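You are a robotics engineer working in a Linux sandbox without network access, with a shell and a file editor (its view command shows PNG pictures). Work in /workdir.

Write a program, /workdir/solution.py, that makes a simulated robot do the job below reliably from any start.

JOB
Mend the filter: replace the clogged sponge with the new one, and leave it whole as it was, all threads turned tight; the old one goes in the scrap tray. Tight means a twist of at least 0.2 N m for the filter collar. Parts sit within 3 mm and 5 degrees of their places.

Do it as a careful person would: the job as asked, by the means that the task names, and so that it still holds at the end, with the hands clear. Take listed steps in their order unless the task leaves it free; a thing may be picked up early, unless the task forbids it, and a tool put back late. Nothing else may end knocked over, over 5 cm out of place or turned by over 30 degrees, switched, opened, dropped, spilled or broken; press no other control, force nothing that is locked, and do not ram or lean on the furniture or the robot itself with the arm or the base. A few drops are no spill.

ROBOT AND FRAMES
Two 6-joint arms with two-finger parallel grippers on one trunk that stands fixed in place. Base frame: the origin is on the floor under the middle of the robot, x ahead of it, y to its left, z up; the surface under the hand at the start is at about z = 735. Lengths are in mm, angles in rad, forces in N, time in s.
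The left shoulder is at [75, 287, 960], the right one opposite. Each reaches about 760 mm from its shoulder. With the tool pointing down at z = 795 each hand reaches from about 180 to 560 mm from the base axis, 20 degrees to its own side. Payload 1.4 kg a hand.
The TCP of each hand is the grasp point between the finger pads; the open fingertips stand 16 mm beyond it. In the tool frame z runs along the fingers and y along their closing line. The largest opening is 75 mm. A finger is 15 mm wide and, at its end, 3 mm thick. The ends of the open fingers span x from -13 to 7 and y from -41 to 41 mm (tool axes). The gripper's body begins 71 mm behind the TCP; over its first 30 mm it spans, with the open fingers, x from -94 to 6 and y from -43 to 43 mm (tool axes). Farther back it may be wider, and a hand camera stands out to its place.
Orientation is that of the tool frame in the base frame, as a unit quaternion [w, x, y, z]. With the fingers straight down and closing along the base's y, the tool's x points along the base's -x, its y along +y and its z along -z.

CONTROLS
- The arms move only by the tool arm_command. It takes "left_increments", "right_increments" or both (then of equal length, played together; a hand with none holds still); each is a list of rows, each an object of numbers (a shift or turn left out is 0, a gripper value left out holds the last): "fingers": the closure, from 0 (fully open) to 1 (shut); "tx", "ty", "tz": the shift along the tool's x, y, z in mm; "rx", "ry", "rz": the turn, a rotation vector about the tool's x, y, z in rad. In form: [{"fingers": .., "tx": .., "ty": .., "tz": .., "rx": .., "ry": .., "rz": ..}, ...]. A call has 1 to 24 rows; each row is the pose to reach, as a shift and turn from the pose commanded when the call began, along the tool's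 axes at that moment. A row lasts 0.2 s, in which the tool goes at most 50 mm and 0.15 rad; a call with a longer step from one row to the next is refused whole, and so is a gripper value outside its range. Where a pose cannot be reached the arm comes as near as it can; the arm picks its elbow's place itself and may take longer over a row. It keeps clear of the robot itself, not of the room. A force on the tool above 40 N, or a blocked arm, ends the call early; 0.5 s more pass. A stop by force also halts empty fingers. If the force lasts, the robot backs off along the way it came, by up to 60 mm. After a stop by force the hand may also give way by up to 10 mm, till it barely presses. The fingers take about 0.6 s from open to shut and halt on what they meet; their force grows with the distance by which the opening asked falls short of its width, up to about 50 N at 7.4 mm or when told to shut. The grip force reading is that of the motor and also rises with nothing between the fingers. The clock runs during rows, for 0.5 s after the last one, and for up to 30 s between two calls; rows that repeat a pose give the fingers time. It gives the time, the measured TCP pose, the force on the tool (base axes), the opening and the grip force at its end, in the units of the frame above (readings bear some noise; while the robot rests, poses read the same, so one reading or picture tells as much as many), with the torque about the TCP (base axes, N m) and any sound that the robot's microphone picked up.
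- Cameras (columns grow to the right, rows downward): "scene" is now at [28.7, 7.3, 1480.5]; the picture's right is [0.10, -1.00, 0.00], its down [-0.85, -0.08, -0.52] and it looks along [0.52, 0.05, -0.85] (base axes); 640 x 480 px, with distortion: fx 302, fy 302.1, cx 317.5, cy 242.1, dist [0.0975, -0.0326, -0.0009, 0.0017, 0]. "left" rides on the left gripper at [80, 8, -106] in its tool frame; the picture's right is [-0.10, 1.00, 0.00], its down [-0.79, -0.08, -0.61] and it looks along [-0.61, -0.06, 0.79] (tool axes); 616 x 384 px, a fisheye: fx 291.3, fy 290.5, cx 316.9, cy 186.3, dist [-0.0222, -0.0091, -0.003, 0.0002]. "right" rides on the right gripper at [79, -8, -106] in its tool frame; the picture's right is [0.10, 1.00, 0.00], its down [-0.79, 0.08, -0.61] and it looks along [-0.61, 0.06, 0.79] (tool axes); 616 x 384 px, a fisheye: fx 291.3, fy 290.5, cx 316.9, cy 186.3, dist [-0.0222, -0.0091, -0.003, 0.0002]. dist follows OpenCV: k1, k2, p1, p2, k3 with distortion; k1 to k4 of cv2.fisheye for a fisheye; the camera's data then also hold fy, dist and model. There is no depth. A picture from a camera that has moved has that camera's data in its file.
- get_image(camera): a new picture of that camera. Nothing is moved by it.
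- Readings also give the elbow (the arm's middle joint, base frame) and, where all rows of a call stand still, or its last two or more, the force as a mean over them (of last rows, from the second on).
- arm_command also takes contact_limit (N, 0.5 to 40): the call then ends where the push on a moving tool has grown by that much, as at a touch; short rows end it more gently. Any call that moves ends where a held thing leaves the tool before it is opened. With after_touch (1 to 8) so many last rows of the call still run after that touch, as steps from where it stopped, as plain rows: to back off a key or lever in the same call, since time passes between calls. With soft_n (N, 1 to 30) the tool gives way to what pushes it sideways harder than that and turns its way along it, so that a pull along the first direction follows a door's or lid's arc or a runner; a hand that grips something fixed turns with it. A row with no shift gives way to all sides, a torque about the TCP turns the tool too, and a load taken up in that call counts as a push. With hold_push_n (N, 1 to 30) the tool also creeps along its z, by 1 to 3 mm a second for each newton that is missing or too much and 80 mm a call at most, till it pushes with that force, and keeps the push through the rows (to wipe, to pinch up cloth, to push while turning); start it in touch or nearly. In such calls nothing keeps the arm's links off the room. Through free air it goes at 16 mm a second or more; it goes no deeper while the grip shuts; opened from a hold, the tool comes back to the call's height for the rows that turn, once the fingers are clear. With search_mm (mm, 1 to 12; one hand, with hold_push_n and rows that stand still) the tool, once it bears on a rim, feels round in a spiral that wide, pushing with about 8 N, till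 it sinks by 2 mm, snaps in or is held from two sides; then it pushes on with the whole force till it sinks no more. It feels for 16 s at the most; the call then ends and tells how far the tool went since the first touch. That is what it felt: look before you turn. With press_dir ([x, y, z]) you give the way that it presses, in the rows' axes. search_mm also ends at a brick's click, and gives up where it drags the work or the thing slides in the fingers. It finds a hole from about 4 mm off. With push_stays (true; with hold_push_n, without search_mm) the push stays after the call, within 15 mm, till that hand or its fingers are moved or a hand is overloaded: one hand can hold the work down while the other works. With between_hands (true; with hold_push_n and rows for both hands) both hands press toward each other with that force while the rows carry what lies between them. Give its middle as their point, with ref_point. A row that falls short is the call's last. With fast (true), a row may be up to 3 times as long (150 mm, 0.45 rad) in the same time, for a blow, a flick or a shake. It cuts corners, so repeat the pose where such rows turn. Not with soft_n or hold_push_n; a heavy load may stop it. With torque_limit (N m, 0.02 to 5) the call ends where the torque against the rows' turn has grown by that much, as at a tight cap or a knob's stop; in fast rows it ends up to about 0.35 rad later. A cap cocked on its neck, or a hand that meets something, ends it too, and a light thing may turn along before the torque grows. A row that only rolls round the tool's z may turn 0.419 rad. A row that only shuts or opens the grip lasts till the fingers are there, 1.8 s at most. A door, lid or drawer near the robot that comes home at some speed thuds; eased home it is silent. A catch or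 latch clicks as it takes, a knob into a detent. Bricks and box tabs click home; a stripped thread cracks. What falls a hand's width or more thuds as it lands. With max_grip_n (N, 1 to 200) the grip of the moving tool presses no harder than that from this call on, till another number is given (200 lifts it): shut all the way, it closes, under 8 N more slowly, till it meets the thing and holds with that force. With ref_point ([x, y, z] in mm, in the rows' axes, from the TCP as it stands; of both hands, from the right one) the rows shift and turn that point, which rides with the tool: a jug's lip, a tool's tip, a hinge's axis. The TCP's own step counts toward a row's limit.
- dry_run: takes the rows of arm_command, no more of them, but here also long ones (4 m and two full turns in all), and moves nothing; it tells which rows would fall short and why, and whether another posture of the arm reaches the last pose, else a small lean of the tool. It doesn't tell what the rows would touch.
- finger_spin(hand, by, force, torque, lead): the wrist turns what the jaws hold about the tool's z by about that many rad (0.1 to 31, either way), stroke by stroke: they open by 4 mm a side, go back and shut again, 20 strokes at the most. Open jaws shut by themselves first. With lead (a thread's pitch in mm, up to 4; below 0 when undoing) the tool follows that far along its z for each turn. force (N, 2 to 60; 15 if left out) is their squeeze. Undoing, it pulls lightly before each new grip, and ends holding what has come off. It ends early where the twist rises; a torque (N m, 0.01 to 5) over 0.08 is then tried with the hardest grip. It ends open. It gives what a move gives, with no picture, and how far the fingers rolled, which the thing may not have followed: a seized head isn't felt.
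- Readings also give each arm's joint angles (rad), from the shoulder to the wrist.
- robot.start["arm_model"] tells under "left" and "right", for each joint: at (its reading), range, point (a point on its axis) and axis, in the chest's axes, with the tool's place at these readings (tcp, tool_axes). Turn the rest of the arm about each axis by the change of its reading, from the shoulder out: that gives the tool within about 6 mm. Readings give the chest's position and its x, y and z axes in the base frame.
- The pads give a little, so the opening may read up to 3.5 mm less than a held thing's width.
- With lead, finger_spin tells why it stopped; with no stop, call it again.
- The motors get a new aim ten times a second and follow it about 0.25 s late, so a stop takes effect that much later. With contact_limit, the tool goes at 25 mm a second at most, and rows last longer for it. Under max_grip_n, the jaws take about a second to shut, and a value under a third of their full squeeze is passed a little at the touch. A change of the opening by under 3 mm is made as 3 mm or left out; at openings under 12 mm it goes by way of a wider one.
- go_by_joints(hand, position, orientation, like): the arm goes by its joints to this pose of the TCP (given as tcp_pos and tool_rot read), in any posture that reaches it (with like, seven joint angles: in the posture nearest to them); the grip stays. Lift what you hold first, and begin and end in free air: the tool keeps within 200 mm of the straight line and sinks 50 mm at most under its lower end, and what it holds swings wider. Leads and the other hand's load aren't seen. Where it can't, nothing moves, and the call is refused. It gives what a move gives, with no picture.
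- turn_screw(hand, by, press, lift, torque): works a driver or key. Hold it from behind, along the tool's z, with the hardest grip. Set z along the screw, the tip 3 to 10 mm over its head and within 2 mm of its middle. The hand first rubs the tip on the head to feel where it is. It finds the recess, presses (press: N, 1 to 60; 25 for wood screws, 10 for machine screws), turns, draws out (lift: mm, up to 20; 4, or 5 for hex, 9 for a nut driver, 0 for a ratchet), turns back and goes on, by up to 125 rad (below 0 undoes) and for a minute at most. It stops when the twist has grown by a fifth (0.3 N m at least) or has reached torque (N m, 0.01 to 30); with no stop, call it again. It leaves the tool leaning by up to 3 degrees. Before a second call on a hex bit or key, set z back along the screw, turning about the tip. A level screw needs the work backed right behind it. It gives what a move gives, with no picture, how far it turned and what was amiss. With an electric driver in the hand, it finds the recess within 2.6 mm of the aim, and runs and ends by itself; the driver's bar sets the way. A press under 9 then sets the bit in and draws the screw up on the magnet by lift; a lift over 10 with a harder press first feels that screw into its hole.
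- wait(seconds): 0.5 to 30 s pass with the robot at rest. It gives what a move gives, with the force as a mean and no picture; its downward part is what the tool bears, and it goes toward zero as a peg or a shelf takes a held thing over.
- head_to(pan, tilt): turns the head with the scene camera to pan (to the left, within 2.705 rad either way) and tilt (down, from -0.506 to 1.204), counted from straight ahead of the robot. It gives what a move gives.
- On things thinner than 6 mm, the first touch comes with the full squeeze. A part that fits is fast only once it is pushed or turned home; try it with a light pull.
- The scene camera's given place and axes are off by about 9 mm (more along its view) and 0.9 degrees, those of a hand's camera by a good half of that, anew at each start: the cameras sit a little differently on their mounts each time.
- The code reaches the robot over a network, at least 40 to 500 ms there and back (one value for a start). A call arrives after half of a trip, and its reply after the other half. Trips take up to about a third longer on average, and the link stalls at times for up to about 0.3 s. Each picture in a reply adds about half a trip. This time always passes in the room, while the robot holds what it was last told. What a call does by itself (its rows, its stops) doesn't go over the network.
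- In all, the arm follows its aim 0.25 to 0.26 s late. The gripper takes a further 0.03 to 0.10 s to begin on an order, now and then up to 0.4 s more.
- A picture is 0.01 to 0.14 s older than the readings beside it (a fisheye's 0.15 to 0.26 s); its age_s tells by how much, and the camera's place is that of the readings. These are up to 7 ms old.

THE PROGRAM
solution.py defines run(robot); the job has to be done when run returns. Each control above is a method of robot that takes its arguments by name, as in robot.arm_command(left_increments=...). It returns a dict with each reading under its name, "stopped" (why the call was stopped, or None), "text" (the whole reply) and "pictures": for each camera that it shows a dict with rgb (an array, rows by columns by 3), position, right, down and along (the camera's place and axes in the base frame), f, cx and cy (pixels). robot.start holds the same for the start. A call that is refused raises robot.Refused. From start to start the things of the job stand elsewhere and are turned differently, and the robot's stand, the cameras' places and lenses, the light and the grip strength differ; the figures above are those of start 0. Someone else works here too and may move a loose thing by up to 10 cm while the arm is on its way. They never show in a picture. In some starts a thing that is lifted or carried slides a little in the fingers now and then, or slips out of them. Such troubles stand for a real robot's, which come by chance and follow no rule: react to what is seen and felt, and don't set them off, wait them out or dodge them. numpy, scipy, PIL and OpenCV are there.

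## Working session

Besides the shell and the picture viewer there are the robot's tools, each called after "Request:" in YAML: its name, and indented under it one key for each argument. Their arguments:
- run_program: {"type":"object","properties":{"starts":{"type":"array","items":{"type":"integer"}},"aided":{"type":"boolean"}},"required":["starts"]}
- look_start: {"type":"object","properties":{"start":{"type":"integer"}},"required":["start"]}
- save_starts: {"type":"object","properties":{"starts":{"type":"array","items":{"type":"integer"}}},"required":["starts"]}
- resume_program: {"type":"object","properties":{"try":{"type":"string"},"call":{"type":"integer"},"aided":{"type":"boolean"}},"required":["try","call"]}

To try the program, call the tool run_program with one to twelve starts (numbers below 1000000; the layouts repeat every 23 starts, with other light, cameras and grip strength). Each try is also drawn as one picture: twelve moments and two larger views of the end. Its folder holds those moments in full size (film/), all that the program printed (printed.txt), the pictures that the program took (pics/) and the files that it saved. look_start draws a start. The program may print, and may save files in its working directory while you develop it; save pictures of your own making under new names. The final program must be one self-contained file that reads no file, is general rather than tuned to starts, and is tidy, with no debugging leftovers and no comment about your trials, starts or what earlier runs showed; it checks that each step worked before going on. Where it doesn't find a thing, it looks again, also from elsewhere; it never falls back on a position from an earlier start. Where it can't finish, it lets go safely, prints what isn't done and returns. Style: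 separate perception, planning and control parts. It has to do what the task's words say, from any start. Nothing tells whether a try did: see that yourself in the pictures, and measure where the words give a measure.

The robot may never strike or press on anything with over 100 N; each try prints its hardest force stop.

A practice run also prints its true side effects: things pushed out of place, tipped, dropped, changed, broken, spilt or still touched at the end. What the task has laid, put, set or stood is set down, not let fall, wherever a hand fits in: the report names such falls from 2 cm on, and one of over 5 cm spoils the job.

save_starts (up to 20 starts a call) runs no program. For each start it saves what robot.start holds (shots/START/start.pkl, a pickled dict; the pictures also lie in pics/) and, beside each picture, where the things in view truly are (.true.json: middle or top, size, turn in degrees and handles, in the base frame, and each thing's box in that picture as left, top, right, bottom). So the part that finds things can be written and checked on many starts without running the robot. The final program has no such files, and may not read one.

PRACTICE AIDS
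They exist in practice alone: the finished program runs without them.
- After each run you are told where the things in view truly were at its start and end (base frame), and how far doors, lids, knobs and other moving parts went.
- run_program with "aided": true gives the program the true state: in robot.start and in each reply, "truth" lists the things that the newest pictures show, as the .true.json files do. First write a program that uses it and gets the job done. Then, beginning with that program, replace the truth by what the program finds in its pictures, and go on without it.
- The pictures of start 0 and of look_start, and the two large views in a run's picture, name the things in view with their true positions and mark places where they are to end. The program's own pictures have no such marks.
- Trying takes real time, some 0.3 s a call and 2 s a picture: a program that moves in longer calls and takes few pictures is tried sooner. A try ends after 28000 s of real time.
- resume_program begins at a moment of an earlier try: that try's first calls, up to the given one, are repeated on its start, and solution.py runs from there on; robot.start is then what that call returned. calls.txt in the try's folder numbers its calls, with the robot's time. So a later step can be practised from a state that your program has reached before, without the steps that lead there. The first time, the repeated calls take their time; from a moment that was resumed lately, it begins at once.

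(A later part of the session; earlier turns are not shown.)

```bash
cd /workdir && cat src/c_gripper.py src/d_parts.py
```

```text
# =============================================================================
# Perception: the gripper as its own camera sees it
# =============================================================================

FULL_OPENING = 75.0
TIP_REACH = 16.0  # the fingertips stand this far beyond the TCP
# Outline of a finger from its camera, in tool axes with y from the pad: outer edge, tip, back edge.
FINGER_OUTLINE = np.array([(6, 18.2, -37.5), (6, 7.1, -11), (6, 2.4, 16), (6, 0, 16), (-8, 0, 16), (-33.8, 0, -21.5)])
FINGER_PIECES = (
    [(x, y, z) for z, back, thick in ((17, -9, 3.4), (-11, -28, 8.2)) for x in (7, back) for y in (-0.7, thick)],
    [(x, y, z) for z, back, thick in ((-11, -28, 8.2), (-45, -52, 23), (-66, -70, 26))
     for x in (7, back) for y in (-0.7, thick)],
)
GRIPPER_BODY = [(x, y, z) for x in (-94, 7) for y in (-43, 43) for z in (-110, -58)]


class Gripper:
    """The fingers and their body as convex pieces, for telling what they hide."""

    def __init__(self, tool, opening):
        self.pose = tool
        pieces = [(np.array(piece, float) + (0, opening / 2, 0)) * (1, side, 1)
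                  for piece in FINGER_PIECES for side in (-1, 1)]
        self.planes = [ConvexHull(piece).equations for piece in pieces + [GRIPPER_BODY]]

    def hits(self, origin, rays):
        start, local = self.pose.local(origin), rays @ self.pose.R
        depth = np.full(len(rays), np.inf)
        for planes in self.planes:
            speed = local @ planes[:, :3].T
            speed[np.abs(speed) < 1e-9] = 1e-9
            t = -(planes[:, :3] @ start + planes[:, 3]) / speed
            enter = np.where(speed < 0, t, -np.inf).max(axis=1)
            leave = np.where(speed > 0, t, np.inf).min(axis=1)
            depth = np.minimum(depth, np.where((enter <= leave) & (enter > 0), enter, np.inf))
        return depth, None


def finger_outline(opening):
    """Points on the outline of both fingers, with tangents that run the same way round each."""
    shares = (np.linspace(0.05, 0.9, 10), np.linspace(0.1, 0.9, 10), (0.4, 0.5, 0.6), (0.3, 0.5, 0.7),
              np.linspace(0.1, 1.0, 12))
    points, tangents = [], []
    for side in (-1, 1):
        corners = (FINGER_OUTLINE + (0, opening / 2, 0)) * (1, side, 1)
        for start, end, along in list(zip(corners, corners[1:], shares))[:5 if opening > 40 else 3]:
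            points += [start + share * (end - start) for share in along]
            tangents += [side * unit(end - start)] * len(along)
    return np.array(points), np.array(tangents)


def calibrate_mount(nominal, shots):
    """The camera's true pose on the gripper, from pictures of the fingers: [(picture, opening)].

    Returns the pose and the share of the fingers' outline that was found.
    """
    views = [(View(picture, nominal), *finger_outline(opening)) for picture, opening in shots]

    def mount(error):
        return Pose(nominal.p + error[:3], turn(error[3:] / 200) @ nominal.R)

    def project(error):
        for view, _, _ in views:
            view.pose = mount(error)
        return [view.project(points) for view, points, _ in views]

    def evidence(error, reach):
        found = []
        for (view, points, tangents), pixels in zip(views, project(error)):
            normals = unit(view.project(points + 0.1 * tangents) - pixels)[:, ::-1] * (-1, 1)
            found.append(Edges(view, pixels, normals, np.full(len(points), "dark"), reach))
        return found

    steps = np.arange(-13.5, 13.6, 1.5)
    grid = np.stack(np.meshgrid(steps, steps, steps), axis=-1).reshape(-1, 3)
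    score = np.mean([edges.match(view.project(points[None] - grid[:, None]), 2.0)[1].mean(axis=1)
                     for edges, (view, points, _) in zip(evidence(np.zeros(6), 34), views)], axis=0)
    error = np.r_[grid[np.argmax(score - 0.0003 * (grid ** 2).sum(axis=1))], 0, 0, 0]
    stiffness = np.diag(np.array([4.0, 4.0, 4.0, 1.1, 1.1, 1.1]) ** -2)
    for blur in (2.5, 2.0, 1.5, 1.2, 1.0, 1.0):
        found = evidence(error, 7)
        miss, belief = map(np.concatenate, zip(*[edges.match(edges.pixels, blur) for edges in found]))
        jacobian = np.column_stack([
            np.concatenate([((pixels - edges.pixels) * edges.normals).sum(axis=1) / 0.1
                            for pixels, edges in zip(project(error + 0.1 * e), found)]) for e in np.eye(6)])
        weighted = jacobian.T * belief
        error += np.linalg.solve(weighted @ jacobian + stiffness, weighted @ miss - stiffness @ error)
    return mount(error), float(belief.mean())


# =============================================================================
# Perception: the things of the job
# =============================================================================

BOARD_Z = 744.0
BOARD_HALF = (310.0, 275.0)
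LEAFLET_FACE = Pose((138, 0, 130), turn((0, -1.047, 0)))  # in the board's frame; its x runs up the page
LEAFLET_HALF = (150.0, 210.0)
TRAY_HALF, TRAY_RIM, TRAY_FLOOR = 60.0, 22.0, 4.0

# Shapes as stacks of (radius, bottom, top, colour), from each part's own underside.
FOOT = [(54.6, 0, 10.7, "dark"), (30.4, 10.7, 40, "dark")]
POST = [(12.0, 40, 106, "dark"), (7.5, 106, 122, "dark")]
OLD_SPONGE = [(29, 0, 50, "brown")]
NEW_SPONGE = [(29, 0, 50, "blue")]
COLLAR = [(21.9, -0.7, 14.4, "green")]
TUBE = [(15.6, 0.5, 16.6, "pale"), (11.3, 16.6, 86, "pale")]
# The hard parts from close by, with their top face and its bore, which show in any light.
COLLAR_DETAIL = [(22.3, 0, 4.2, "green"), (19.9, 4.2, 16.6, "green"), (20.0, 16.6, 16.7, "face"),
                 (12.9, 16.7, 16.8, "bore")]
TUBE_DETAIL = [(15.3, 0, 16.1, "pale"), (11.0, 16.1, 84.8, "pale"), (11.1, 84.8, 84.9, "face"),
               (8.6, 84.9, 85.0, "bore")]
NECK_TOP, POST_TOP = (high for _, _, high, _ in POST)

# The robot's own mounting plate and the mast of its head.
TRUNK = (Box(Pose((31, 0, 760)), (112, 402, 161)), Box(Pose((-10, 0, 1200)), (45, 45, 320)))

GOOD_MATCH, GOOD_FIT = 0.25, 0.42


class Part(Body):
    """A part of the filter. Its pose is None while it is not known where it is."""

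    def __init__(self, name, shape, seat, grip_height, grip_width, detail=None, soft=False):
        super().__init__(shape, None)
        self.name, self.detail = name, detail
        self.seat = seat  # height of its underside in the finished filter
        self.grip_height, self.grip_width = grip_height, grip_width
        self.clear_width = min(FULL_OPENING, grip_width + 30)
        self.soft = soft  # it is squashed to its grip width, not gripped hard

    @property
    def reversible(self):
        return len(self.shape) == 1

    def resting_poses(self, point):
        """The ways in which it can stand or lie on the board at a point."""
        ground = level(point) + UP * BOARD_Z
        slope = (self.shape[-1][0] - self.radius) / (self.height - self.shape[0][2] + 1.0)
        turns = np.arange(0, np.pi if self.reversible else 2 * np.pi, np.pi / 8)
        lying = [Pose.along(ground + UP * self.radius - heading(yaw) * self.height / 2, heading(yaw) + UP * slope)
                 for yaw in turns]
        return [Pose(ground)] + lying


class Filter(Body):
    """The foot with the parts that sit on it."""

    name, detail, soft, reversible = "filter", None, False, False

    def __init__(self, parts):
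        super().__init__(FOOT, None)
        self.levels = {}
        for part in parts:
            self.add(part, part.seat)

    @property
    def handle(self):
        """The height and the width at which it can be gripped as a whole."""
        return max([(self.levels[part] + part.grip_height, part.grip_width) for part in self.levels if not part.soft],
                   default=(113.0, 21.0))

    def add(self, part, height):
        self.levels[part] = height
        self._restack()

    def remove(self, part):
        if part in self.levels:
            part.pose = self.pose.raised(self.levels.pop(part))
            self._restack()

    def without(self, part):
        return Body(self._stack([other for other in self.levels if other is not part]), self.pose)

    def resting_poses(self, point):
        return [Pose(level(point) + UP * BOARD_Z)]

    def _stack(self, parts):
        shape = FOOT + [(radius, low + self.levels[part], high + self.levels[part], colour)
                        for part in parts for radius, low, high, colour in part.shape]
        covered = max(high for _, _, high, _ in shape)
        return shape + [(radius, max(low, covered), high, colour) for radius, low, high, colour in POST
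                        if high > covered + 3]

    def _restack(self):
        self.shape = self._stack(self.levels)


class Scene:
    """What is known of where things are."""

    def __init__(self):
        self.old_sponge = Part("clogged sponge", OLD_SPONGE, 40.0, 36.0, 55.0, soft=True)
        self.new_sponge = Part("new sponge", NEW_SPONGE, 40.0, 36.0, 55.0, soft=True)
        self.collar = Part("collar", COLLAR, 90.0, 19.0, 42.0, COLLAR_DETAIL)
        self.tube = Part("lift tube", TUBE, 108.0, 72.0, 20.0, TUBE_DETAIL)
        self.parts = (self.old_sponge, self.new_sponge, self.collar, self.tube)
        self.filter = Filter((self.old_sponge, self.collar, self.tube))
        self.board = self.leaflet = self.tray = None
        self.carried = set()

    def place_board(self, pose):
        self.board = pose
        self.leaflet = Box(pose * LEAFLET_FACE.raised(-90), (LEAFLET_HALF[0] + 5, LEAFLET_HALF[1] + 5, 95))

    def place_tray(self, pose):
        self.tray = Box(pose.raised(TRAY_RIM / 2), (TRAY_HALF, TRAY_HALF, TRAY_RIM / 2))

    def pose_of(self, part):
        return self.filter.pose.raised(self.filter.levels[part]) if part in self.filter.levels else part.pose

    def host_of(self, part):
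        return self.filter if part in self.filter.levels else part

    def in_tray(self, part):
        if self.tray is None or part in self.filter.levels or part in self.carried or part.pose is None:
            return False
        x, y, z = self.tray.pose.local(part.middle)
        return max(abs(x), abs(y)) < TRAY_HALF - 20 and z < 32

    def solids(self, *but):
        """All that stands on the board or belongs to the trunk."""
        loose = [part for part in self.parts if part not in self.filter.levels and part not in self.carried]
        return [solid for solid in (self.filter, self.leaflet, self.tray, *loose, *TRUNK)
                if solid is not None and solid.pose is not None and solid not in but]

    def over_board(self, points, border):
        return (np.abs(self.board.local(points)[:, :2]) < np.add(BOARD_HALF, border)).all(axis=1)

    def floor_points(self, step, border=0.0):
        """Points on the board, and up to border beyond it, where something can stand."""
        points = self.board.apply(plane_grid(BOARD_HALF[0] + border, BOARD_HALF[1] + border, step))
        return points[self.leaflet.distance(points + UP * 10) > 0]


def match_rectangles(view, rectangles, places, yaws, step):
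    """The pose on the board's plane at which rectangles best enclose what their images show.

    Each rectangle is (frame, half sizes, image). Returns the pose and its contrast, from 0 to 1.
    """
    along = np.linspace(-0.85, 0.85, 7)
    sides = [(np.column_stack([0 * along + x + y * along, 0 * along + y + x * along, 0 * along]), np.array([x, y, 0]))
             for x, y in ((1, 0), (-1, 0), (0, 1), (0, -1))]
    size = max(max(half) for _, half, _ in rectangles)

    def contrast(places, yaw, band):
        total = 0.0
        for frame, half, image in rectangles:
            for sign in (-1, 1):
                probes = frame.apply(np.vstack([edge * (*half, 0) + sign * band * out for edge, out in sides]))
                pixels = view.project(probes @ turn(UP * yaw).T + places[:, None])
                total -= sign * (view.sample(image, pixels) * view.sample(view.clear(), pixels)).mean(axis=1)
        return total / len(rectangles)

    while True:
        scores = np.array([contrast(places, yaw, max(step, 7.0)) + contrast(places, yaw, max(2 * step, 12.0))
                           for yaw in yaws]) / 2
        row, column = np.unravel_index(scores.argmax(), scores.shape)
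        if step < 3:
            return Pose.upright(places[column], yaws[row]), float(scores.max())
        step /= 2
        places, yaws = places[column] + plane_grid(3 * step, 3 * step, step), yaws[row] + np.arange(-3, 4) * step / size


def find_board(view):
    """The work board with its leaflet, or None."""
    paper = ((view.tone[..., 2] > 0) & (view.tone[..., 1] > -0.2)).astype(np.float32)
    rectangles = [(Pose(), BOARD_HALF, view.share("board")), (LEAFLET_FACE, LEAFLET_HALF, paper)]
    places = plane_grid(300, 560, 24) + (480, 0, BOARD_Z)
    pose, contrast = match_rectangles(view, rectangles, places, np.arange(-1.5, 1.51, 0.09), 24)
    return pose if contrast > 0.2 else None


def find_tray(view, scene, points):
    """The tray near one of these points and how clearly it shows, or None."""
    others = scene.solids(scene.tray, scene.old_sponge)
    for solid in others:
        points = points[solid.distance(points + UP * 5) > 0.7 * TRAY_HALF]
    points = points[view.open_to(points, [solid for solid in others if isinstance(solid, Box)])]
    if not len(points):
        return None, 0.0
    metal = (1 - view.share("board")) * (1 - view.share("blue")) * (view.tone[..., 2] > -1.0)
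    rectangle = (Pose(UP * 0.6 * TRAY_RIM), (TRAY_HALF, TRAY_HALF), metal.astype(np.float32))
    pose, contrast = match_rectangles(view, [rectangle], points, np.arange(0, np.pi / 2, 0.2), 10)
    return (pose if contrast > 0.3 else None), contrast


def find_body(view, shape, poses, shifts, others, slack=12.0, lean=0.06, detail=None):
    """The shape as it shows near one of these poses, moved by one of the shifts; or None."""
    guesses = sorted((Body(shape, pose).seek(view, shifts, others) for pose in poses), key=lambda body: -body.match)
    found = []
    for body in [body for body in guesses[:4] if body.match > max(GOOD_MATCH, 0.7 * guesses[0].match)]:
        rough = body.pose
        body.fit(view, slack, lean, others).fit(view, 4.0, lean / 2, others)
        refined = [Body(detail, start).fit(view, 2.5, lean / 2, others).fit(view, 4.0, lean, others)
                   for start in ((rough, body.pose) if detail else ())]
        found += [(fitted.quality + body.match, fitted) for fitted in refined or [body]]
    best = max(found, key=lambda option: option[0], default=(0, None))[1]
    return best if best and best.quality > GOOD_FIT else None


def find_anywhere(view, scene, thing):
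    """A thing wherever it shows on the board, standing or lying; or None."""
    others = scene.solids(thing, *([] if thing is scene.tube else [scene.tray]))
    points = scene.floor_points(5.0, 50.0)
    points = points[view.shows(view.project(points))]
    if not len(points):
        return None
    centre = points[np.linalg.norm(points - np.median(points, axis=0), axis=1).argmin()]
    rough = Body(thing.shape, Pose(centre)).seek(view, points - centre, others)
    return find_body(view, thing.shape, thing.resting_poses(rough.pose.p), plane_grid(50, 50, 4.0), others, lean=0.1)


def find_held(view, part, pose, opening):
    """A part between the fingers, near the pose at which it was taken; or None."""
    shape, squash = part.detail or part.shape, min(1.0, opening / (2 * part.radius)) if part.soft else 1.0
    body = Body(shape, pose, squash).fit(view, 1.5, 0.03).fit(view, 1.5, 0.05)
    tool = view.gripper.pose
    slides = plane_grid(7, 22, 1.2) @ np.array([pose.R[:, 0], pose.axis, UP])
    guesses = [Body(shape, pose.turned(turn(tool.R[:, 1] * pitch), tool.p), squash).snap(view, slides)
               for pitch in np.arange(-0.42, 0.43, 0.06)]
    for guess in sorted(guesses, key=lambda guess: -guess.match)[:4]:
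        if guess.fit(view, 1.5, 0.05).fit(view, 1.5, 0.05).quality > body.quality + 0.04:
            body = guess
    return body if body.quality > (0.5 if part.soft else 0.62) else None


def fills_fingers(view, part):
    """Whether a part's colour shows between the fingers."""
    probes = view.project(view.gripper.pose.apply([plane_grid(10, 10, 5.0) + UP * depth for depth in (0, 15, 30)]))
    return view.sample(view.share(part.shape[0][3]), probes).mean(axis=1).max() > 0.3


def find_level(view, scene, part, low, high):
    """The height between low and high at which a part shows on the filter's axis, or None."""
    foot = scene.filter.pose
    body = Body(part.shape, foot).seek(view, np.arange(low, high + 0.1)[:, None] * foot.axis)
    body.fit(view, 2.0, 0.01, [Body(FOOT + POST, foot)])
    place = foot.local(body.pose.p)
    return float(place[2]) if body.match > GOOD_MATCH and body.quality > GOOD_FIT and norm(place[:2]) < 5 else None
```

```bash
cd /workdir && cat src/e_planning.py
```

```text
# =============================================================================
# Planning: postures, grips and routes
# =============================================================================

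class Trouble(Exception):
    """A step went wrong in a way that another attempt may mend."""


REST = np.array([-0.55, -0.25, 1.75, 1.4, 1.57, 0.0])  # folded, and swung out of the other arm's way
STIFFNESS = np.array([80.0, 80.0, 80.0, 10.0, 10.0, 10.0])  # N m of torque to a rad by which a joint's command leads
LEAST_BEND = 0.5  # of the elbow
ROOM = 32.0  # clearance that is wanted round an arm
HOLD_RADIUS = 43.0  # where on the foot's disc the second hand presses
# By its own readings, the robot keeps a hand out of this box and this far from the shoulder.
KEEP_OUT, SHOULDER_RADIUS = Box(Pose((0, 0, 432)), (163, 433, 432)), 72.0
# Tilts of the hand with which each part may be held, the best first.
COLLAR_TILTS = (0.25, 0.12, 0.36)
TUBE_TILTS = (0.18, 0.3, 0.45)
SPONGE_TILTS = (0.25, 0.4, 0.1, 0.55, -0.05, 0.7, -0.2, 0.85)


def tool_frame(position, yaw, tilt=0.0, tilt_yaw=None):
    """The tool pointing down with its body toward yaw, its fingers then swung by tilt toward tilt_yaw."""
    upright = turn(UP * yaw) @ np.diag([-1.0, 1.0, -1.0])
    return Pose(position, turn(heading((yaw if tilt_yaw is None else tilt_yaw) - np.pi / 2) * tilt) @ upright)


def grip_at(height, tilt, inset=3.5):
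    """The tool in a part's own frame; the inset puts the part's axis well within the pads."""
    return tool_frame((-inset, 0, height), 0.0, tilt)


def beads(start, end, radius, count):
    return [(*point, radius) for point in np.linspace(start, end, count)]


# Spheres (x, y, z, radius) in tool axes; a finger's y counts from its pad.
FINGER_BEADS = np.array(
    [(2, 1.5, 12, 4), (-4, 1.5, 12, 4), (1, 2.5, 3, 5), (-10, 2.5, 3, 5)] + beads((0, 4, -9), (-19, 4, -9), 6, 3)
    + beads((-2, 7, -23), (-28, 7, -23), 8, 3) + beads((-4, 10, -39), (-48, 10, -39), 11, 4)
    + beads((-6, 13, -56), (-88, 13, -56), 14, 5))
HAND_BEADS = np.array(
    [bead for y in (-31, -10, 10, 31) for bead in beads((-6, y, -73), (-92, y, -73), 13, 5)]
    + [(-82, 0, -94, 18)] + beads((-44, 0, -95), (-44, 0, -175), 33, 4)
    + beads((0, 0, -116), (66, 0, -116), 11, 5) + [(86, 0, -113, 22)])


def hand_spheres(tool, opening):
    fingers = FINGER_BEADS + (0, opening / 2, 0, 0)
    hand = np.vstack([fingers, fingers * (1, -1, 1, 1), HAND_BEADS])
    return np.column_stack([tool.apply(hand[:, :3]), hand[:, 3]])


class Kinematics:
    """An arm's chain of joints, from the robot's own description of it."""

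    def __init__(self, model, chest):
        self.used = [i for i, (low, high) in enumerate(model["range"]) if high > low]
        self.home = np.array(model["at"])[self.used]
        self.limits = np.array(model["range"])[self.used]
        self.points = chest.apply(np.array(model["point"])[self.used])
        self.axes = unit(np.array(model["axis"])[self.used]) @ chest.R.T
        self.tool = chest * Pose(model["tcp"], Rotation.from_matrix(np.array(model["tool_axes"]).T).as_matrix())
        self.shoulder = self.points[0]

    def chain(self, q):
        """The tool's pose, and a point on each joint's axis and that axis."""
        R, shift = np.eye(3), np.zeros(3)
        points, axes = np.empty((6, 3)), np.empty((6, 3))
        for i in range(6):
            points[i], axes[i] = R @ self.points[i] + shift, R @ self.axes[i]
            R = R @ turn(self.axes[i] * (q[i] - self.home[i]))
            shift = points[i] - R @ self.points[i]
        return Pose(shift, R) * self.tool, points, axes

    def forward(self, q):
        return self.chain(q)[0]

    def jacobian(self, q):
        """The TCP's shift and the tool's turn for each joint, as columns."""
        tool, points, axes = self.chain(q)
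        return np.cross(axes, tool.p - points).T, axes.T

    def inverse(self, pose, seed):
        """Joint angles that come nearest to the pose, and the miss (mm, with 200 mm to a rad)."""
        q = np.array(seed, float)
        for _ in range(30):
            tool, points, axes = self.chain(q)
            miss = np.r_[pose.p - tool.p, 200 * rotvec(pose.R @ tool.R.T)]
            if norm(miss) < 0.02:
                break
            jacobian = np.vstack([np.cross(axes, tool.p - points).T, 200 * axes.T])
            step = jacobian.T @ np.linalg.solve(jacobian @ jacobian.T + 30 * np.eye(6), miss)
            moved = np.clip(q + step * min(1.0, 0.5 / np.abs(step).max()), *(self.limits + (-0.12, 0.12)).T)
            if np.abs(moved - q).max() < 1e-5:
                break
            q = moved
        return q, norm(miss)

    def spheres(self, q, opening):
        """Spheres (x, y, z, radius) that cover the hand, the wrist and both long links."""
        tool, points, axes = self.chain(q)
        wrist = tool.apply((-44, 0, -168))
        links = (beads(wrist + 58 * axes[4], wrist + 80 * axes[4], 40, 2)
                 + beads(points[3] - 15 * axes[3], points[3] + 15 * axes[3], 38, 2)
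                 + beads(points[3], points[2], 42, 7)[1:] + beads(points[2], points[1], 52, 5)[:-1])
        return np.vstack([hand_spheres(tool, opening), links])

    def own_room(self, q, opening):
        """The room between the hand and the robot's body, as the robot itself reckons it."""
        hand = hand_spheres(self.forward(q), opening)
        from_box = KEEP_OUT.distance(hand[:, :3])
        from_box[-1] += 10  # the camera may come nearer
        from_shoulder = np.linalg.norm(hand[:, :3] - self.shoulder, axis=1) - SHOULDER_RADIUS
        return (np.minimum(from_box, from_shoulder) - hand[:, 3]).min()

    def margin(self, q):
        """How far the joint that is nearest to its end is from it."""
        return np.minimum(q - self.limits[:, 0], self.limits[:, 1] - q).min()

    def within_limits(self, q):
        return np.clip(q, *(self.limits + (0.03, -0.03)).T)


def sphere_gaps(spheres, others):
    return (cdist(spheres[:, :3], others[:, :3]) - others[:, 3]).min(axis=1) - spheres[:, 3]


def best_of(options):
    """Of options that are (cost, choice), the one that costs least."""
    return min(options, key=lambda option: option[0], default=(np.inf, None))


def cheapest(options, failure):
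    """The choice that costs least; a Trouble if none can be had."""
    cost, choice = best_of(options)
    if np.isinf(cost):
        raise Trouble(failure)
    return choice


class Planner:
    """Chooses arms, grips, places and routes that are in reach and clear of the scene."""

    def __init__(self, scene, arms):
        self.scene, self.arms = scene, arms

    def other(self, arm):
        return self.arms[arm is self.arms[0]]

    def gaps(self, arm, spheres, ignore, other_spheres):
        """The room round each of an arm's spheres."""
        centres = spheres[:, :3]
        room = np.min([solid.distance(centres - arm.shift if solid in TRUNK else centres)
                       for solid in self.scene.solids(*ignore)] + [centres[:, 2] - BOARD_Z], axis=0)
        return np.minimum(room - spheres[:, 3], sphere_gaps(spheres, other_spheres) - 8)

    def rate(self, arm, tool, opening, ignore=(), seed=None):
        """The cost of a pose with the other arm at rest (inf if it can't be had), and its joint angles."""
        if seed is None:
            seed = np.array([-arm.side * arm.azimuth(tool.p), 0.6, 1.6, 0.7, 1.57, 0])
        q, miss = arm.solve(tool, seed)
        margin = arm.kinematics.margin(q)
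        if miss > 1 or margin < 0.06 or q[2] < LEAST_BEND:
            return np.inf, q
        spheres, own_room = arm.spheres(q, opening), arm.own_room(q, opening)
        gaps = self.gaps(arm, spheres, ignore, self.other(arm).spheres(REST, FULL_OPENING))
        wanted = np.clip(0.25 * np.linalg.norm(spheres[:, :3] - tool.p, axis=1), 2, ROOM)
        shortages = [(0.2 - margin) / 0.1, (1.0 - q[2]) / 0.25, (wanted - gaps).max() / 8, (18 - own_room) / 5]
        return (float((np.maximum(shortages, 0) ** 2).sum()) if gaps.min() > -1 and own_room > 2 else np.inf), q

    # --- looking ---

    def viewpoints(self, arm, target, thing=None):
        """Rated joint angles from which the hand's camera sees a point."""
        solids, azimuth = self.scene.solids(thing), arm.azimuth(target)
        corners = target + np.array([(0, 0, 0), (30, 0, 0), (-30, 0, 0), (0, 30, 0), (0, -30, 0)])
        for distance, slant, spin in itertools.product((310, 380, 450), (0.6, 0.73, 0.45, 0.95), (0, -0.5, 0.5, -1, 1, -1.5, 1.5)):
            eye = target + distance * (UP * np.cos(slant) - heading(azimuth + spin) * np.sin(slant))
            tool = tool_frame(eye, azimuth + spin, max(0.25, slant - 0.5))
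            cost, q = self.rate(arm, tool.shifted(-tool.R @ arm.mount.p), FULL_OPENING)
            hidden = np.any([solid.hits(eye, unit(corners - eye))[0] < distance - 30 for solid in solids], axis=0)
            yield cost + 6 * hidden.mean() + distance / 150 + 3 * abs(slant - 0.6) + 0.6 * abs(spin), q

    # --- taking and placing ---

    def stations(self, arm, pose, grip, rise, ignore, opening=FULL_OPENING):
        """Rated frames of a part at a pose, spun about its axis, to hold it by a grip there and rise mm above."""
        if pose.standing:
            azimuth = arm.azimuth(pose.p)
            frames = [(abs(spin), Pose.upright(pose.p, azimuth + spin)) for spin in np.arange(-2.4, 2.41, 0.4)]
        else:
            frames = [(0.0, Pose.along(pose.p, pose.axis) * Pose.upright((0, 0, 0), bearing(pose.axis) + spin))
                      for spin in (0, np.pi)]
        for cost, frame in frames:
            low, q = self.rate(arm, frame * grip, opening, ignore)
            if np.isfinite(low):
                yield 0.7 * cost + low + 0.5 * self.rate(arm, (frame * grip).shifted(UP * rise), opening, ignore, q)[0], frame

    def station_cost(self, *arguments):
        return min((cost for cost, _ in self.stations(*arguments)), default=np.inf)

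    def pick_arguments(self, part):
        """How far the hand rises over a part that it takes, and what it may come close to."""
        if part in self.scene.filter.levels:
            return POST_TOP + 22 - self.scene.filter.levels[part], (self.scene.filter,)
        return 55.0, (part,)

    def transfer(self, part, tilts):
        """The arm and the grip with which a part is best taken and brought to where it belongs, or None."""
        scene, best, least = self.scene, None, np.inf
        if not scene.pose_of(part).standing:
            return None
        for arm, tilt in itertools.product(self.arms, tilts):
            grip = grip_at(part.grip_height, tilt)
            cost = 4 * abs(tilt - tilts[0]) + self.station_cost(arm, scene.pose_of(part), grip, *self.pick_arguments(part))
            if cost < least:
                cost += min((extra for extra, _ in self.deliveries(arm, part, grip)), default=np.inf)
            if cost < least:
                best, least = (arm, grip), cost
        return best

    def deliveries(self, arm, part, grip):
        """Rated frames in which a part, held by a grip, is brought to where it belongs."""
        scene = self.scene
        if part is scene.old_sponge:
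            floor = scene.tray.pose.raised(TRAY_FLOOR - TRAY_RIM / 2)
            return [(cost + norm(aside) / 6, frame) for aside in plane_grid(14, 14, 14.0)
                    for cost, frame in self.stations(arm, Pose(floor.apply(aside)), grip, 45, (scene.tray, part))]
        seat = scene.filter.pose.raised(part.seat)
        if part is scene.collar:
            return [(cost, Pose.upright(seat.p, high)) for cost, (_, high) in self.sweeps(arm, grip)]
        return self.stations(arm, seat, grip, POST_TOP + 25 - part.seat, (scene.filter, part))

    def free_places(self, arm, part, count=10):
        """Rated poses on the board to stand a part, well away from all else."""
        points = self.scene.floor_points(20.0, -45.0)
        room = np.min([solid.distance(points + UP * height) for solid in self.scene.solids(part) for height in (5, 140)],
                      axis=0)
        reach = np.linalg.norm(level(points - arm.kinematics.shoulder), axis=1)
        way = np.linalg.norm(points - self.scene.filter.pose.p, axis=1)
        cost = (np.maximum(105 - room, 0) / 22) ** 2 + (np.abs(reach - 370) / 110) ** 2 + way / 250
        return [(cost[i], Pose(points[i])) for i in np.argsort(cost)[:3 * count:3]]

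    def parking(self, arm, part, grip, count=10):
        """Rated frames in which a part, held by a grip, can be stood on the board."""
        return [(cost + extra, frame) for cost, place in self.free_places(arm, part, count)
                for extra, frame in self.stations(arm, place, grip, 50, (part,))]

    def landings(self, arm, part, grip, lying):
        """Rated frames in which to leave a part: upright, leaning so little that it rocks upright, or handily lying."""
        topple = np.arctan2(part.radius, part.height / 2)
        for cost, place in self.free_places(arm, part, 3):
            for lean in np.array([0, 0.28, 0.55] if lying else [0]) * topple * np.sign(grip.axis[0]):
                leaning = Pose(UP * part.radius * abs(np.sin(lean)), turn((0, lean, 0)))
                for extra, frame in self.stations(arm, place, leaning * grip, 50, (part,)):
                    yield cost + extra + 3 * abs(lean) / topple, frame * leaning
            for away in (-1.9, 1.9, np.pi) if lying else ():
                axis = heading(arm.azimuth(place.p) + away)
                pose = Pose.along(place.p + UP * part.radius - axis * part.height / 2, axis)
                for extra, frame in self.stations(arm, pose, grip, 50, (part,)):
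                    yield cost + extra + 18, frame

    def rearrangement(self, part):
        """For a part that lies or is hard to get at: the arm and grip to move it with, and its frames from and to."""
        pose = self.scene.pose_of(part)
        if pose.standing:
            poses, heights, tilts = [pose], [part.grip_height], np.arange(-0.9, 1.1, 0.15)
        else:
            poses = [pose] + [Pose.along(pose.apply(UP * part.height), -pose.axis)] * part.reversible
            heights, tilts = (0.55 * part.height, 0.78 * part.height), np.outer((-1, 1), np.arange(0.7, 2.4, 0.15)).ravel()
        picks = []
        for arm, height, tilt in itertools.product(self.arms, heights, tilts):
            grip = grip_at(height, tilt, 2.0 if pose.standing else np.sign(tilt) * max(18 - part.shape[-1][0], 0))
            cost, frame = min((option for pose in poses for option in self.stations(arm, pose, grip, *self.pick_arguments(part))),
                              key=lambda option: option[0], default=(np.inf, None))
            picks.append((cost + 1.5 * abs(tilt), arm, grip, frame))
        options = [(np.inf, None)]
        for cost, arm, grip, frame in sorted(picks, key=lambda option: option[0]):
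            if cost < min(option[0] for option in options) - 2:
                options += [(cost + extra, (arm, grip, frame, landing))
                            for extra, landing in self.landings(arm, part, grip, not pose.standing)]
        return cheapest(options, f"no hand can get at the {part.name}")

    # --- work on the filter ---

    def overreach(self, points):
        """By how much a filter at these points is too far off for both hands to work on it."""
        reach = [np.linalg.norm(level(points - arm.kinematics.shoulder), axis=-1) for arm in self.arms]
        return np.maximum(np.minimum(*reach) - 480, np.maximum(*reach) - 610)

    def removal(self):
        """For bringing the filter nearer: the arm, its grip, the filter's frame, and the way to a free place."""
        foot = self.scene.filter
        ways = level(self.scene.floor_points(10.0, -60.0) - foot.pose.p)
        room = np.min([solid.distance(foot.pose.p + share * ways + UP * 5) for solid in self.scene.solids(foot)
                       for share in (0.5, 1.0)], axis=0)
        way = ways[np.argmin(np.linalg.norm(ways, axis=1) + 4 * np.maximum(self.overreach(foot.pose.p + ways) + 14, 0)
                             + 2 * np.maximum(85 - room, 0))]
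        options = []
        for arm, tilt in itertools.product(self.arms, np.arange(0.2, 1.0, 0.12)):
            grip = grip_at(foot.handle[0], tilt)
            options += [(cost + 3 * tilt + self.rate(arm, frame.shifted(way) * grip, FULL_OPENING, (foot,))[0], (arm, grip, frame, way))
                        for cost, frame in self.stations(arm, foot.pose, grip, 50, (foot,))]
        return cheapest(options, "the filter is out of reach")

    @staticmethod
    def softness(arm, q):
        """How far the command has to lead the TCP for each newton of upright force (mm)."""
        shifts, _ = arm.kinematics.jacobian(q + arm.offset)
        return norm(shifts @ arm.straining(UP, q))

    def holds(self, arm):
        """Rated poses, in the foot's frame, with the shut fingertips on the foot's disc."""
        foot = self.scene.filter
        azimuth = arm.azimuth(foot.pose.p)
        stack = Body(foot.shape[1:], foot.pose)
        for side, lean, skew, spin in itertools.product(np.arange(-1.8, 1.81, 0.45), (0.42, 0.55, 0.68), (-0.65, 0, 0.65),
                                                        np.arange(-1.6, 1.61, 0.8)):
            tip = UP * FOOT[0][2] - heading(azimuth + side) * HOLD_RADIUS
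            hold = tool_frame(tip, azimuth + spin, lean, azimuth + side + skew).raised(-TIP_REACH)
            cost, q = self.rate(arm, hold.shifted(foot.pose.p), 0.0, (foot,))
            if np.isfinite(cost):
                spheres = arm.spheres(q, 0.0)
                gaps = stack.distance(spheres[:, :3]) - spheres[:, 3]
                wanted = np.clip(0.2 * np.linalg.norm(spheres[:, :3] - foot.pose.p - tip, axis=1), 4, 14)
                if gaps.min() > 3:
                    yield cost + self.softness(arm, q) + max((wanted - gaps).max() / 3, 0) ** 2, hold, q

    def pulls(self, arm):
        """Rated frames and grips for pulling the tube off."""
        tube = self.scene.tube
        for tilt in TUBE_TILTS:
            grip = grip_at(tube.grip_height, tilt)
            for cost, frame in self.stations(arm, self.scene.pose_of(tube), grip, 60, (self.scene.filter,), 45.0):
                q = self.rate(arm, frame * grip, 45.0)[1]
                yield cost + self.softness(arm, q), frame, grip, q

    def tug(self, shunned):
        """For pulling the tube: the holding arm and its pose on the foot, and the pulling arm's frame and grip."""
        options = []
        for holder in self.arms:
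            puller = self.other(holder)
            holds = sorted(self.holds(holder), key=lambda option: option[0])[:60]
            pulls = sorted(self.pulls(puller), key=lambda option: option[0])[:12]
            holding = [np.vstack([holder.spheres(q + holder.straining(-UP * push, q), 0.0) for push in (0, 25)])
                       for _, _, q in holds]
            for pull_cost, frame, grip, q in pulls:
                pulling = np.vstack([puller.spheres(q + puller.straining(UP * pull, q), 45.0) for pull in (0, 35)])
                for (hold_cost, hold, _), spheres in zip(holds, holding):
                    gap = sphere_gaps(spheres, pulling).min()
                    again = sum(arm is holder and hold.gap(tried)[1] < 0.4 for arm, tried in shunned)
                    cost = pull_cost + hold_cost + max((ROOM - gap) / 10, 0) ** 2 + 3 * again
                    options.append((cost if gap > 5 else np.inf, (holder, hold, frame, grip)))
        return cheapest(options, "the two hands can't both get at the filter")

    def sweeps(self, arm, grip):
        """Rated pairs of yaws between which a hand can swing the collar."""
        collar, foot = self.scene.collar, self.scene.filter
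        yaws = arm.azimuth(foot.pose.p) + np.arange(-1.75, 1.76, 0.25)
        down, up = ([self.rate(arm, Pose.upright(foot.pose.p + UP * height, yaw) * grip, 62.0, (foot, collar))[0] for yaw in yaws]
                    for height in (collar.seat + 2, POST_TOP + 22))
        return [(max(down[first:last + 1]) + 0.2 * (up[first] + up[last]) + 16 / (yaws[last] - yaws[first]), (yaws[first], yaws[last]))
                for first, last in itertools.combinations(range(len(yaws)), 2) if last - first >= 5]

    def strokes(self, arms):
        """For turning the collar: the arm, its grip, and the yaws between which it can sweep."""
        options = []
        for arm, tilt in itertools.product(arms, COLLAR_TILTS):
            grip = grip_at(self.scene.collar.grip_height, tilt)
            options += [(cost + 8 * abs(tilt - COLLAR_TILTS[0]), (arm, grip, *yaws)) for cost, yaws in self.sweeps(arm, grip)]
        return cheapest(options, "no hand can turn the collar")

    # --- routes ---

    def detours(self, arm, q):
        """Ways out of a posture: up or to the arm's own side, folding the arm, or both."""
        def fold(q, share):
            return q + share * np.r_[0, (REST - q)[1:]]

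        ways = [[], [fold(q, 0.4)], [fold(q, 1.0)]]
        for shift in ((0, 0, 60), (0, 0, 130), (0, 110 * arm.side, 15)):
            raised, miss = arm.solve(arm.pose_at(q).shifted(shift), q)
            if miss < 1 and raised[2] > LEAST_BEND and arm.kinematics.margin(raised) > 0.04:
                ways += [[raised], [raised, fold(raised, 0.6)]]
        return ways

    def route(self, arm, goal, opening):
        """Joint angles, a row apart, from where the arm is to a goal."""
        other = self.other(arm)
        other_spheres = np.vstack([other.spheres(q, other.opening) for q in (other.q, other.q + other.lead)])

        def room(q):
            return min(self.gaps(arm, arm.spheres(q, opening), (), other_spheres).min(),
                       arm.own_room(q, opening) + ROOM - 18)

        def rows(corners):
            path = [corners[0]]
            for start, end in zip(corners, corners[1:]):
                shift, angle = arm.pose_at(start).gap(arm.pose_at(end))
                path += list(np.linspace(start, end, int(max(shift / 34, angle / 0.11, np.abs(end - start).max() / 0.12)) + 2)[1:])
            return path

        ends = [(arm.pose_at(q).p, room(q)) for q in (arm.q, goal)]
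        paths = sorted((rows([arm.q] + out + back[::-1] + [goal])
                        for out in self.detours(arm, arm.q) for back in self.detours(arm, goal)), key=len)
        best, least = paths[0], np.inf
        for path in paths:
            shortage = 0.0
            for q in path[1:-1]:
                tcp = arm.pose_at(q).p
                wanted = min([ROOM] + [gap - 1 + 0.15 * norm(tcp - end) for end, gap in ends])
                shortage = max(shortage, wanted - room(q))
                if shortage >= least:
                    break
            if shortage < least:
                best, least = path, shortage
            if least <= 0:
                break
        return best[1:]
```

```bash
cd /workdir && cat src/f_arm.py
```

```text
# =============================================================================
# Control: the arms
# =============================================================================

# How far each joint's command has to lead before friction lets it follow (rad).
DEAD_BAND = np.array([0.008, 0.021, 0.022, 0.022, 0.016, 0.014])
SENSES = np.array(list(itertools.product((-1, 1), repeat=6)))
ROW_SHIFT, ROW_TURN, MAX_ROWS = 45.0, 0.14, 24


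class Stopped(Trouble):
    """The robot ended a move early."""


class FellShort(Stopped):
    """It did so because it couldn't reach a pose."""


class Link:
    """The robot's controls, keeping the newest readings."""

    def __init__(self, robot):
        self.robot = robot
        self.readings = dict(robot.start)
        self.sounds = ""
        self.arms = (Arm(self, "left"), Arm(self, "right"))

    def call(self, control, **arguments):
        try:
            reply = getattr(self.robot, control)(**arguments)
        except self.robot.Refused as refusal:
            raise Trouble(f"{control} was refused: {refusal}") from refusal
        self.readings.update(reply)
        self.sounds += " ".join(re.findall(r"heard:.*", reply["text"]))
        if "time" in reply:
            for arm in self.arms:
                arm.read()
        return reply

    def picture(self, camera):
        return self.call("get_image", camera=camera)["pictures"][camera]

    def play(self, plans, fingers=None, leeway=2, **options):
        """Command the joint angles that plans gives for each arm, in turn.

        A row that falls only a little short is passed over, leeway times at most.
        """
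        arms, spaced = list(plans), []
        last = np.array([arm.q + arm.lead for arm in arms])
        for command in np.stack([arm.kinematics.within_limits(plans[arm]) for arm in arms], axis=1):
            steps = [arm.kinematics.forward(a).gap(arm.kinematics.forward(b)) for arm, a, b in zip(arms, last, command)]
            count = int(1.1 * np.max(np.array(steps) / (ROW_SHIFT, ROW_TURN))) + 1
            spaced += list(np.linspace(last, command, count + 1)[1:])
            last = command
        part = np.array_split(spaced, (len(spaced) - 1) // MAX_ROWS + 1)[0]
        rows = {f"{arm.name}_increments": arm.rows(part[:, i], fingers) for i, arm in enumerate(arms)}
        reply = self.call("arm_command", **rows, **options)
        short = re.search(r"as far as the arm can: row (\d+)(?:.*short by ([\d.]+) mm and ([\d.]+))?", reply["text"])
        done = int(short[1]) if short else len(part)
        for i, arm in enumerate(arms):
            arm.lead = part[done - 1, i] - arm.q
        if reply["stopped"]:
            for arm in self.arms:
                arm.lead = np.zeros(6)
            # Foam that gives way in the grip is taken for lost, though the fingers are still round it.
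            lost = re.search(r"row (\d+).*left the tool", reply["stopped"])
            if not lost or arms[0].opening < 30:
                raise Stopped(reply["stopped"])
            done = int(lost[1])
        elif short and not (leeway and short[2] and float(short[2]) <= 6 and float(short[3]) <= 0.04):
            for i, arm in enumerate(arms):
                arm.refused.append(part[done - 1, i])
            raise FellShort("a pose was out of reach")
        if done < len(spaced):
            rest = {arm: np.array(spaced)[done:, i] for i, arm in enumerate(arms)}
            self.play(rest, fingers, leeway - bool(short), **options)


class Arm:
    """One arm: calibrated poses, and moves that make up for its joints' friction."""

    def __init__(self, link, name):
        start = link.robot.start
        self.link, self.name = link, name
        self.side = 1 if name == "left" else -1
        chest = Pose(start["chest position"], np.array(start["chest axes"]).T)
        self.kinematics = Kinematics(start["arm_model"][name], chest)
        self.offset = np.zeros(6)  # true joint angles minus read ones
        self.shift = np.zeros(3)  # from the arm's own reckoning to the scene's frame
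        self.lead = np.zeros(6)  # commanded joint angles minus read ones
        self.load = self.grip = None  # the part that it carries, and the tool in that part's frame
        self.refused = []  # joint angles that the robot wouldn't go to
        self.q = None
        self.read()
        picture = start["pictures"][name]
        axes = np.column_stack([picture["right"], picture["down"], picture["along"]])
        self.nominal_mount = self.tool.inverse() * Pose(picture["position"], Rotation.from_matrix(axes).as_matrix())
        self.mount = self.nominal_mount
        self.finger_shots = [(picture, self.opening)]
        self.sightings = []

    # --- state ---

    def read(self):
        readings = self.link.readings
        w, x, y, z = readings[f"{self.name}_tool_rot"]
        tool = Pose(readings[f"{self.name}_tcp_pos"], Rotation.from_quat([x, y, z, w]).as_matrix())
        q = self.kinematics.inverse(tool, np.array(readings[f"{self.name}_joint angles"])[self.kinematics.used])[0]
        if self.q is not None:
            self.lead = self.lead - (q - self.q)
        self.q = q
        self.opening = float(readings[f"{self.name}_grip_width"])
        self.torque = np.array(readings[f"{self.name}_ft_torque"])

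    def pose_at(self, q):
        return self.kinematics.forward(q + self.offset).shifted(self.shift)

    @property
    def tool(self):
        return self.pose_at(self.q)

    @property
    def load_pose(self):
        return self.tool * self.grip.inverse()

    @property
    def resting(self):
        return np.abs(self.q - REST).max() < 0.1

    def azimuth(self, point):
        return bearing(point - self.kinematics.shoulder)

    def solve(self, pose, seed=None):
        """Read joint angles that put the tool at this pose, and by how much they miss it."""
        q, miss = self.kinematics.inverse(pose.shifted(-self.shift), (self.q if seed is None else seed) + self.offset)
        return q - self.offset, miss

    def spheres(self, q, opening):
        """Spheres that cover the arm and its load."""
        spheres = self.kinematics.spheres(q + self.offset, opening) + (*self.shift, 0)
        if not self.load:
            return spheres
        rims = [UP * height + radius * heading(yaw) for radius, low, high, _ in self.load.shape
                for height in (low, high) for yaw in np.arange(0, 6.2, np.pi / 4)]
        points = (self.pose_at(q) * self.grip.inverse()).apply(rims + [(0, 0, 0)])
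        return np.vstack([spheres, np.column_stack([points, np.zeros(len(points))])])

    def own_room(self, q, opening):
        """How far these joint angles are from being refused, in mm."""
        return min([self.kinematics.own_room(q, opening)] + [45 * np.abs(q - other).max() for other in self.refused])

    def straining(self, force, q):
        """The lead of each joint that makes the tool exert a force (N)."""
        return force @ self.kinematics.jacobian(q + self.offset)[0] / 1000 / STIFFNESS

    # --- the hand's camera ---

    def view(self):
        picture = self.link.picture(self.name)
        if len(self.finger_shots) < 3 and self.opening > 70 and not self.load:
            self.finger_shots.append((picture, self.opening))
            mount, found = calibrate_mount(self.nominal_mount, self.finger_shots)
            if found > 0.5:
                self.mount = mount
        tool = self.tool
        return View(picture, tool * self.mount, Gripper(tool, self.opening))

    def calibrate(self, pose, lean_error, height_error):
        """Refine the joint offsets from a thing that was just seen at pose and stands upright on the board.

        Returns its pose as the refined arm sees it.
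        """
        in_tool = self.tool.inverse() * pose
        self.sightings = self.sightings[-29:] + [(self.q, in_tool, np.array([lean_error, lean_error, height_error]))]

        def misfit(offset):
            rows = [offset / 0.035]
            for age, (q, seen, error) in enumerate(reversed(self.sightings)):
                placed = self.kinematics.forward(q + offset) * seen
                rows.append(np.r_[placed.axis[:2], placed.p[2] - BOARD_Z] / error / (1 + 0.15 * age))
            return np.concatenate(rows)

        for _ in range(4 if len(self.sightings) == 1 else 2):
            here = misfit(self.offset)
            jacobian = np.column_stack([(misfit(self.offset + 1e-4 * e) - here) / 1e-4 for e in np.eye(6)])
            weighted = jacobian.T / (1 + (here / 3) ** 2)
            self.offset = self.offset - np.linalg.solve(weighted @ jacobian, weighted @ here)
        return self.tool * in_tool

    # --- motion ---

    def rows(self, commands, fingers):
        """Commanded joint angles as the rows of one call."""
        origin = self.kinematics.forward(self.q + self.lead).inverse()
        rows = []
        for command in commands:
            step = origin * self.kinematics.forward(command)
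            row = dict(zip(("tx", "ty", "tz", "rx", "ry", "rz"), map(float, np.r_[step.p, rotvec(step.R)])))
            if fingers is not None:
                row["fingers"] = float(np.clip(1 - fingers / FULL_OPENING, 0, 1))
            rows.append(row)
        return rows

    def play(self, commands, fingers=None, **options):
        self.link.play({self: commands}, fingers, **options)

    def trace(self, poses):
        """Joint angles for a run of poses."""
        path = [self.q]
        for pose in poses:
            q, miss = self.solve(pose, path[-1])
            if miss > 3:
                raise Trouble(f"the {self.name} hand can't reach its pose")
            path.append(q)
        return path[1:]

    def follow(self, path, fingers=None):
        """Run along these joint angles through free air, leading each joint by its dead band."""
        path = np.vstack([self.q, path])
        lead, commands = np.clip(self.lead, -DEAD_BAND, DEAD_BAND), []
        for i in range(1, len(path)):
            ahead = path[min(i + 1, len(path) - 1)] - path[max(i - 2, 0)]
            lead = np.where(np.abs(ahead) > 0.15 * DEAD_BAND, np.sign(ahead) * DEAD_BAND, lead)
            commands.append(path[i] + lead)
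        self.play(commands + [commands[-1]] * 2 + [path[-1] + 0.3 * lead], fingers)

    def move(self, pose, pace=25.0, fingers=None):
        """Go straight to a pose, pace mm to a row."""
        origin = self.tool
        shift, angle = origin.gap(pose)
        shares = np.linspace(0, 1, int(max(shift, 250 * angle) / pace) + 2)[1:]
        self.follow(self.trace(origin.toward(pose, share) for share in shares), fingers)

    def retreat(self, way, pace=12.0):
        """Draw the hand away as far along a way as the arm can go."""
        path = [self.q]
        for share in np.linspace(0, 1, int(norm(way) / pace) + 2)[1:]:
            q = self.solve(self.tool.shifted(share * way), path[-1])[0]
            q[2] = max(q[2], min(self.q[2], LEAST_BEND))
            path.append(q)
        with suppress(FellShort):
            self.follow(path[1:])

    def _descent(self, q):
        """Joint steps for a short way straight down on which every joint slides."""
        shifts, turns = self.kinematics.jacobian(q + self.offset)
        jacobian = np.vstack([shifts, 100 * turns])
        straight = np.linalg.solve(jacobian.T @ jacobian + 300 * np.eye(6), -16 * shifts[2])
        steps = SENSES * np.maximum(SENSES * straight, 1.3 * DEAD_BAND)
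        errors = (steps - straight) @ jacobian.T * (1, 1, 0.4, 1, 1, 1)
        return steps[np.linalg.norm(errors, axis=1).argmin()]

    def settle(self, pose, tolerance=1.0, blocked=12.0):
        """Come down on a pose from a little above, all joints sliding, till the readings agree with it.

        A tool that stays more than blocked mm over the pose is taken to rest on something and isn't driven harder.
        """
        goal = self.trace([pose])[0]
        step = self._descent(goal)
        band = np.sign(step) * DEAD_BAND
        for _ in range(3):
            shift, angle = self.tool.gap(pose)
            if shift < tolerance and angle < 0.015 * tolerance:
                return
            down = np.linspace(goal - step - band, goal + band, 4)
            self.play([down[0], *down, down[-1], down[-1], goal + 0.3 * band])
            if self.tool.p[2] - pose.p[2] < blocked:
                self.lead = 0.3 * band

    def bear(self, path, force):
        """Run along these joint angles while the tool exerts a force."""
        commands = []
        for i, q in enumerate(path):
            ahead = path[min(i + 1, len(path) - 1)] - path[max(i - 1, 0)]
            commands.append(q + np.clip(ahead / 0.3, -DEAD_BAND, DEAD_BAND) + self.straining(force, q))
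        self.play(commands + [commands[-1]])

    def relax(self):
        """Take all strain off the joints."""
        self.play([self.q] * 2)

    def set_fingers(self, opening, squeeze=200.0):
        self.play([self.q + self.lead] * 2, opening, max_grip_n=squeeze)
```

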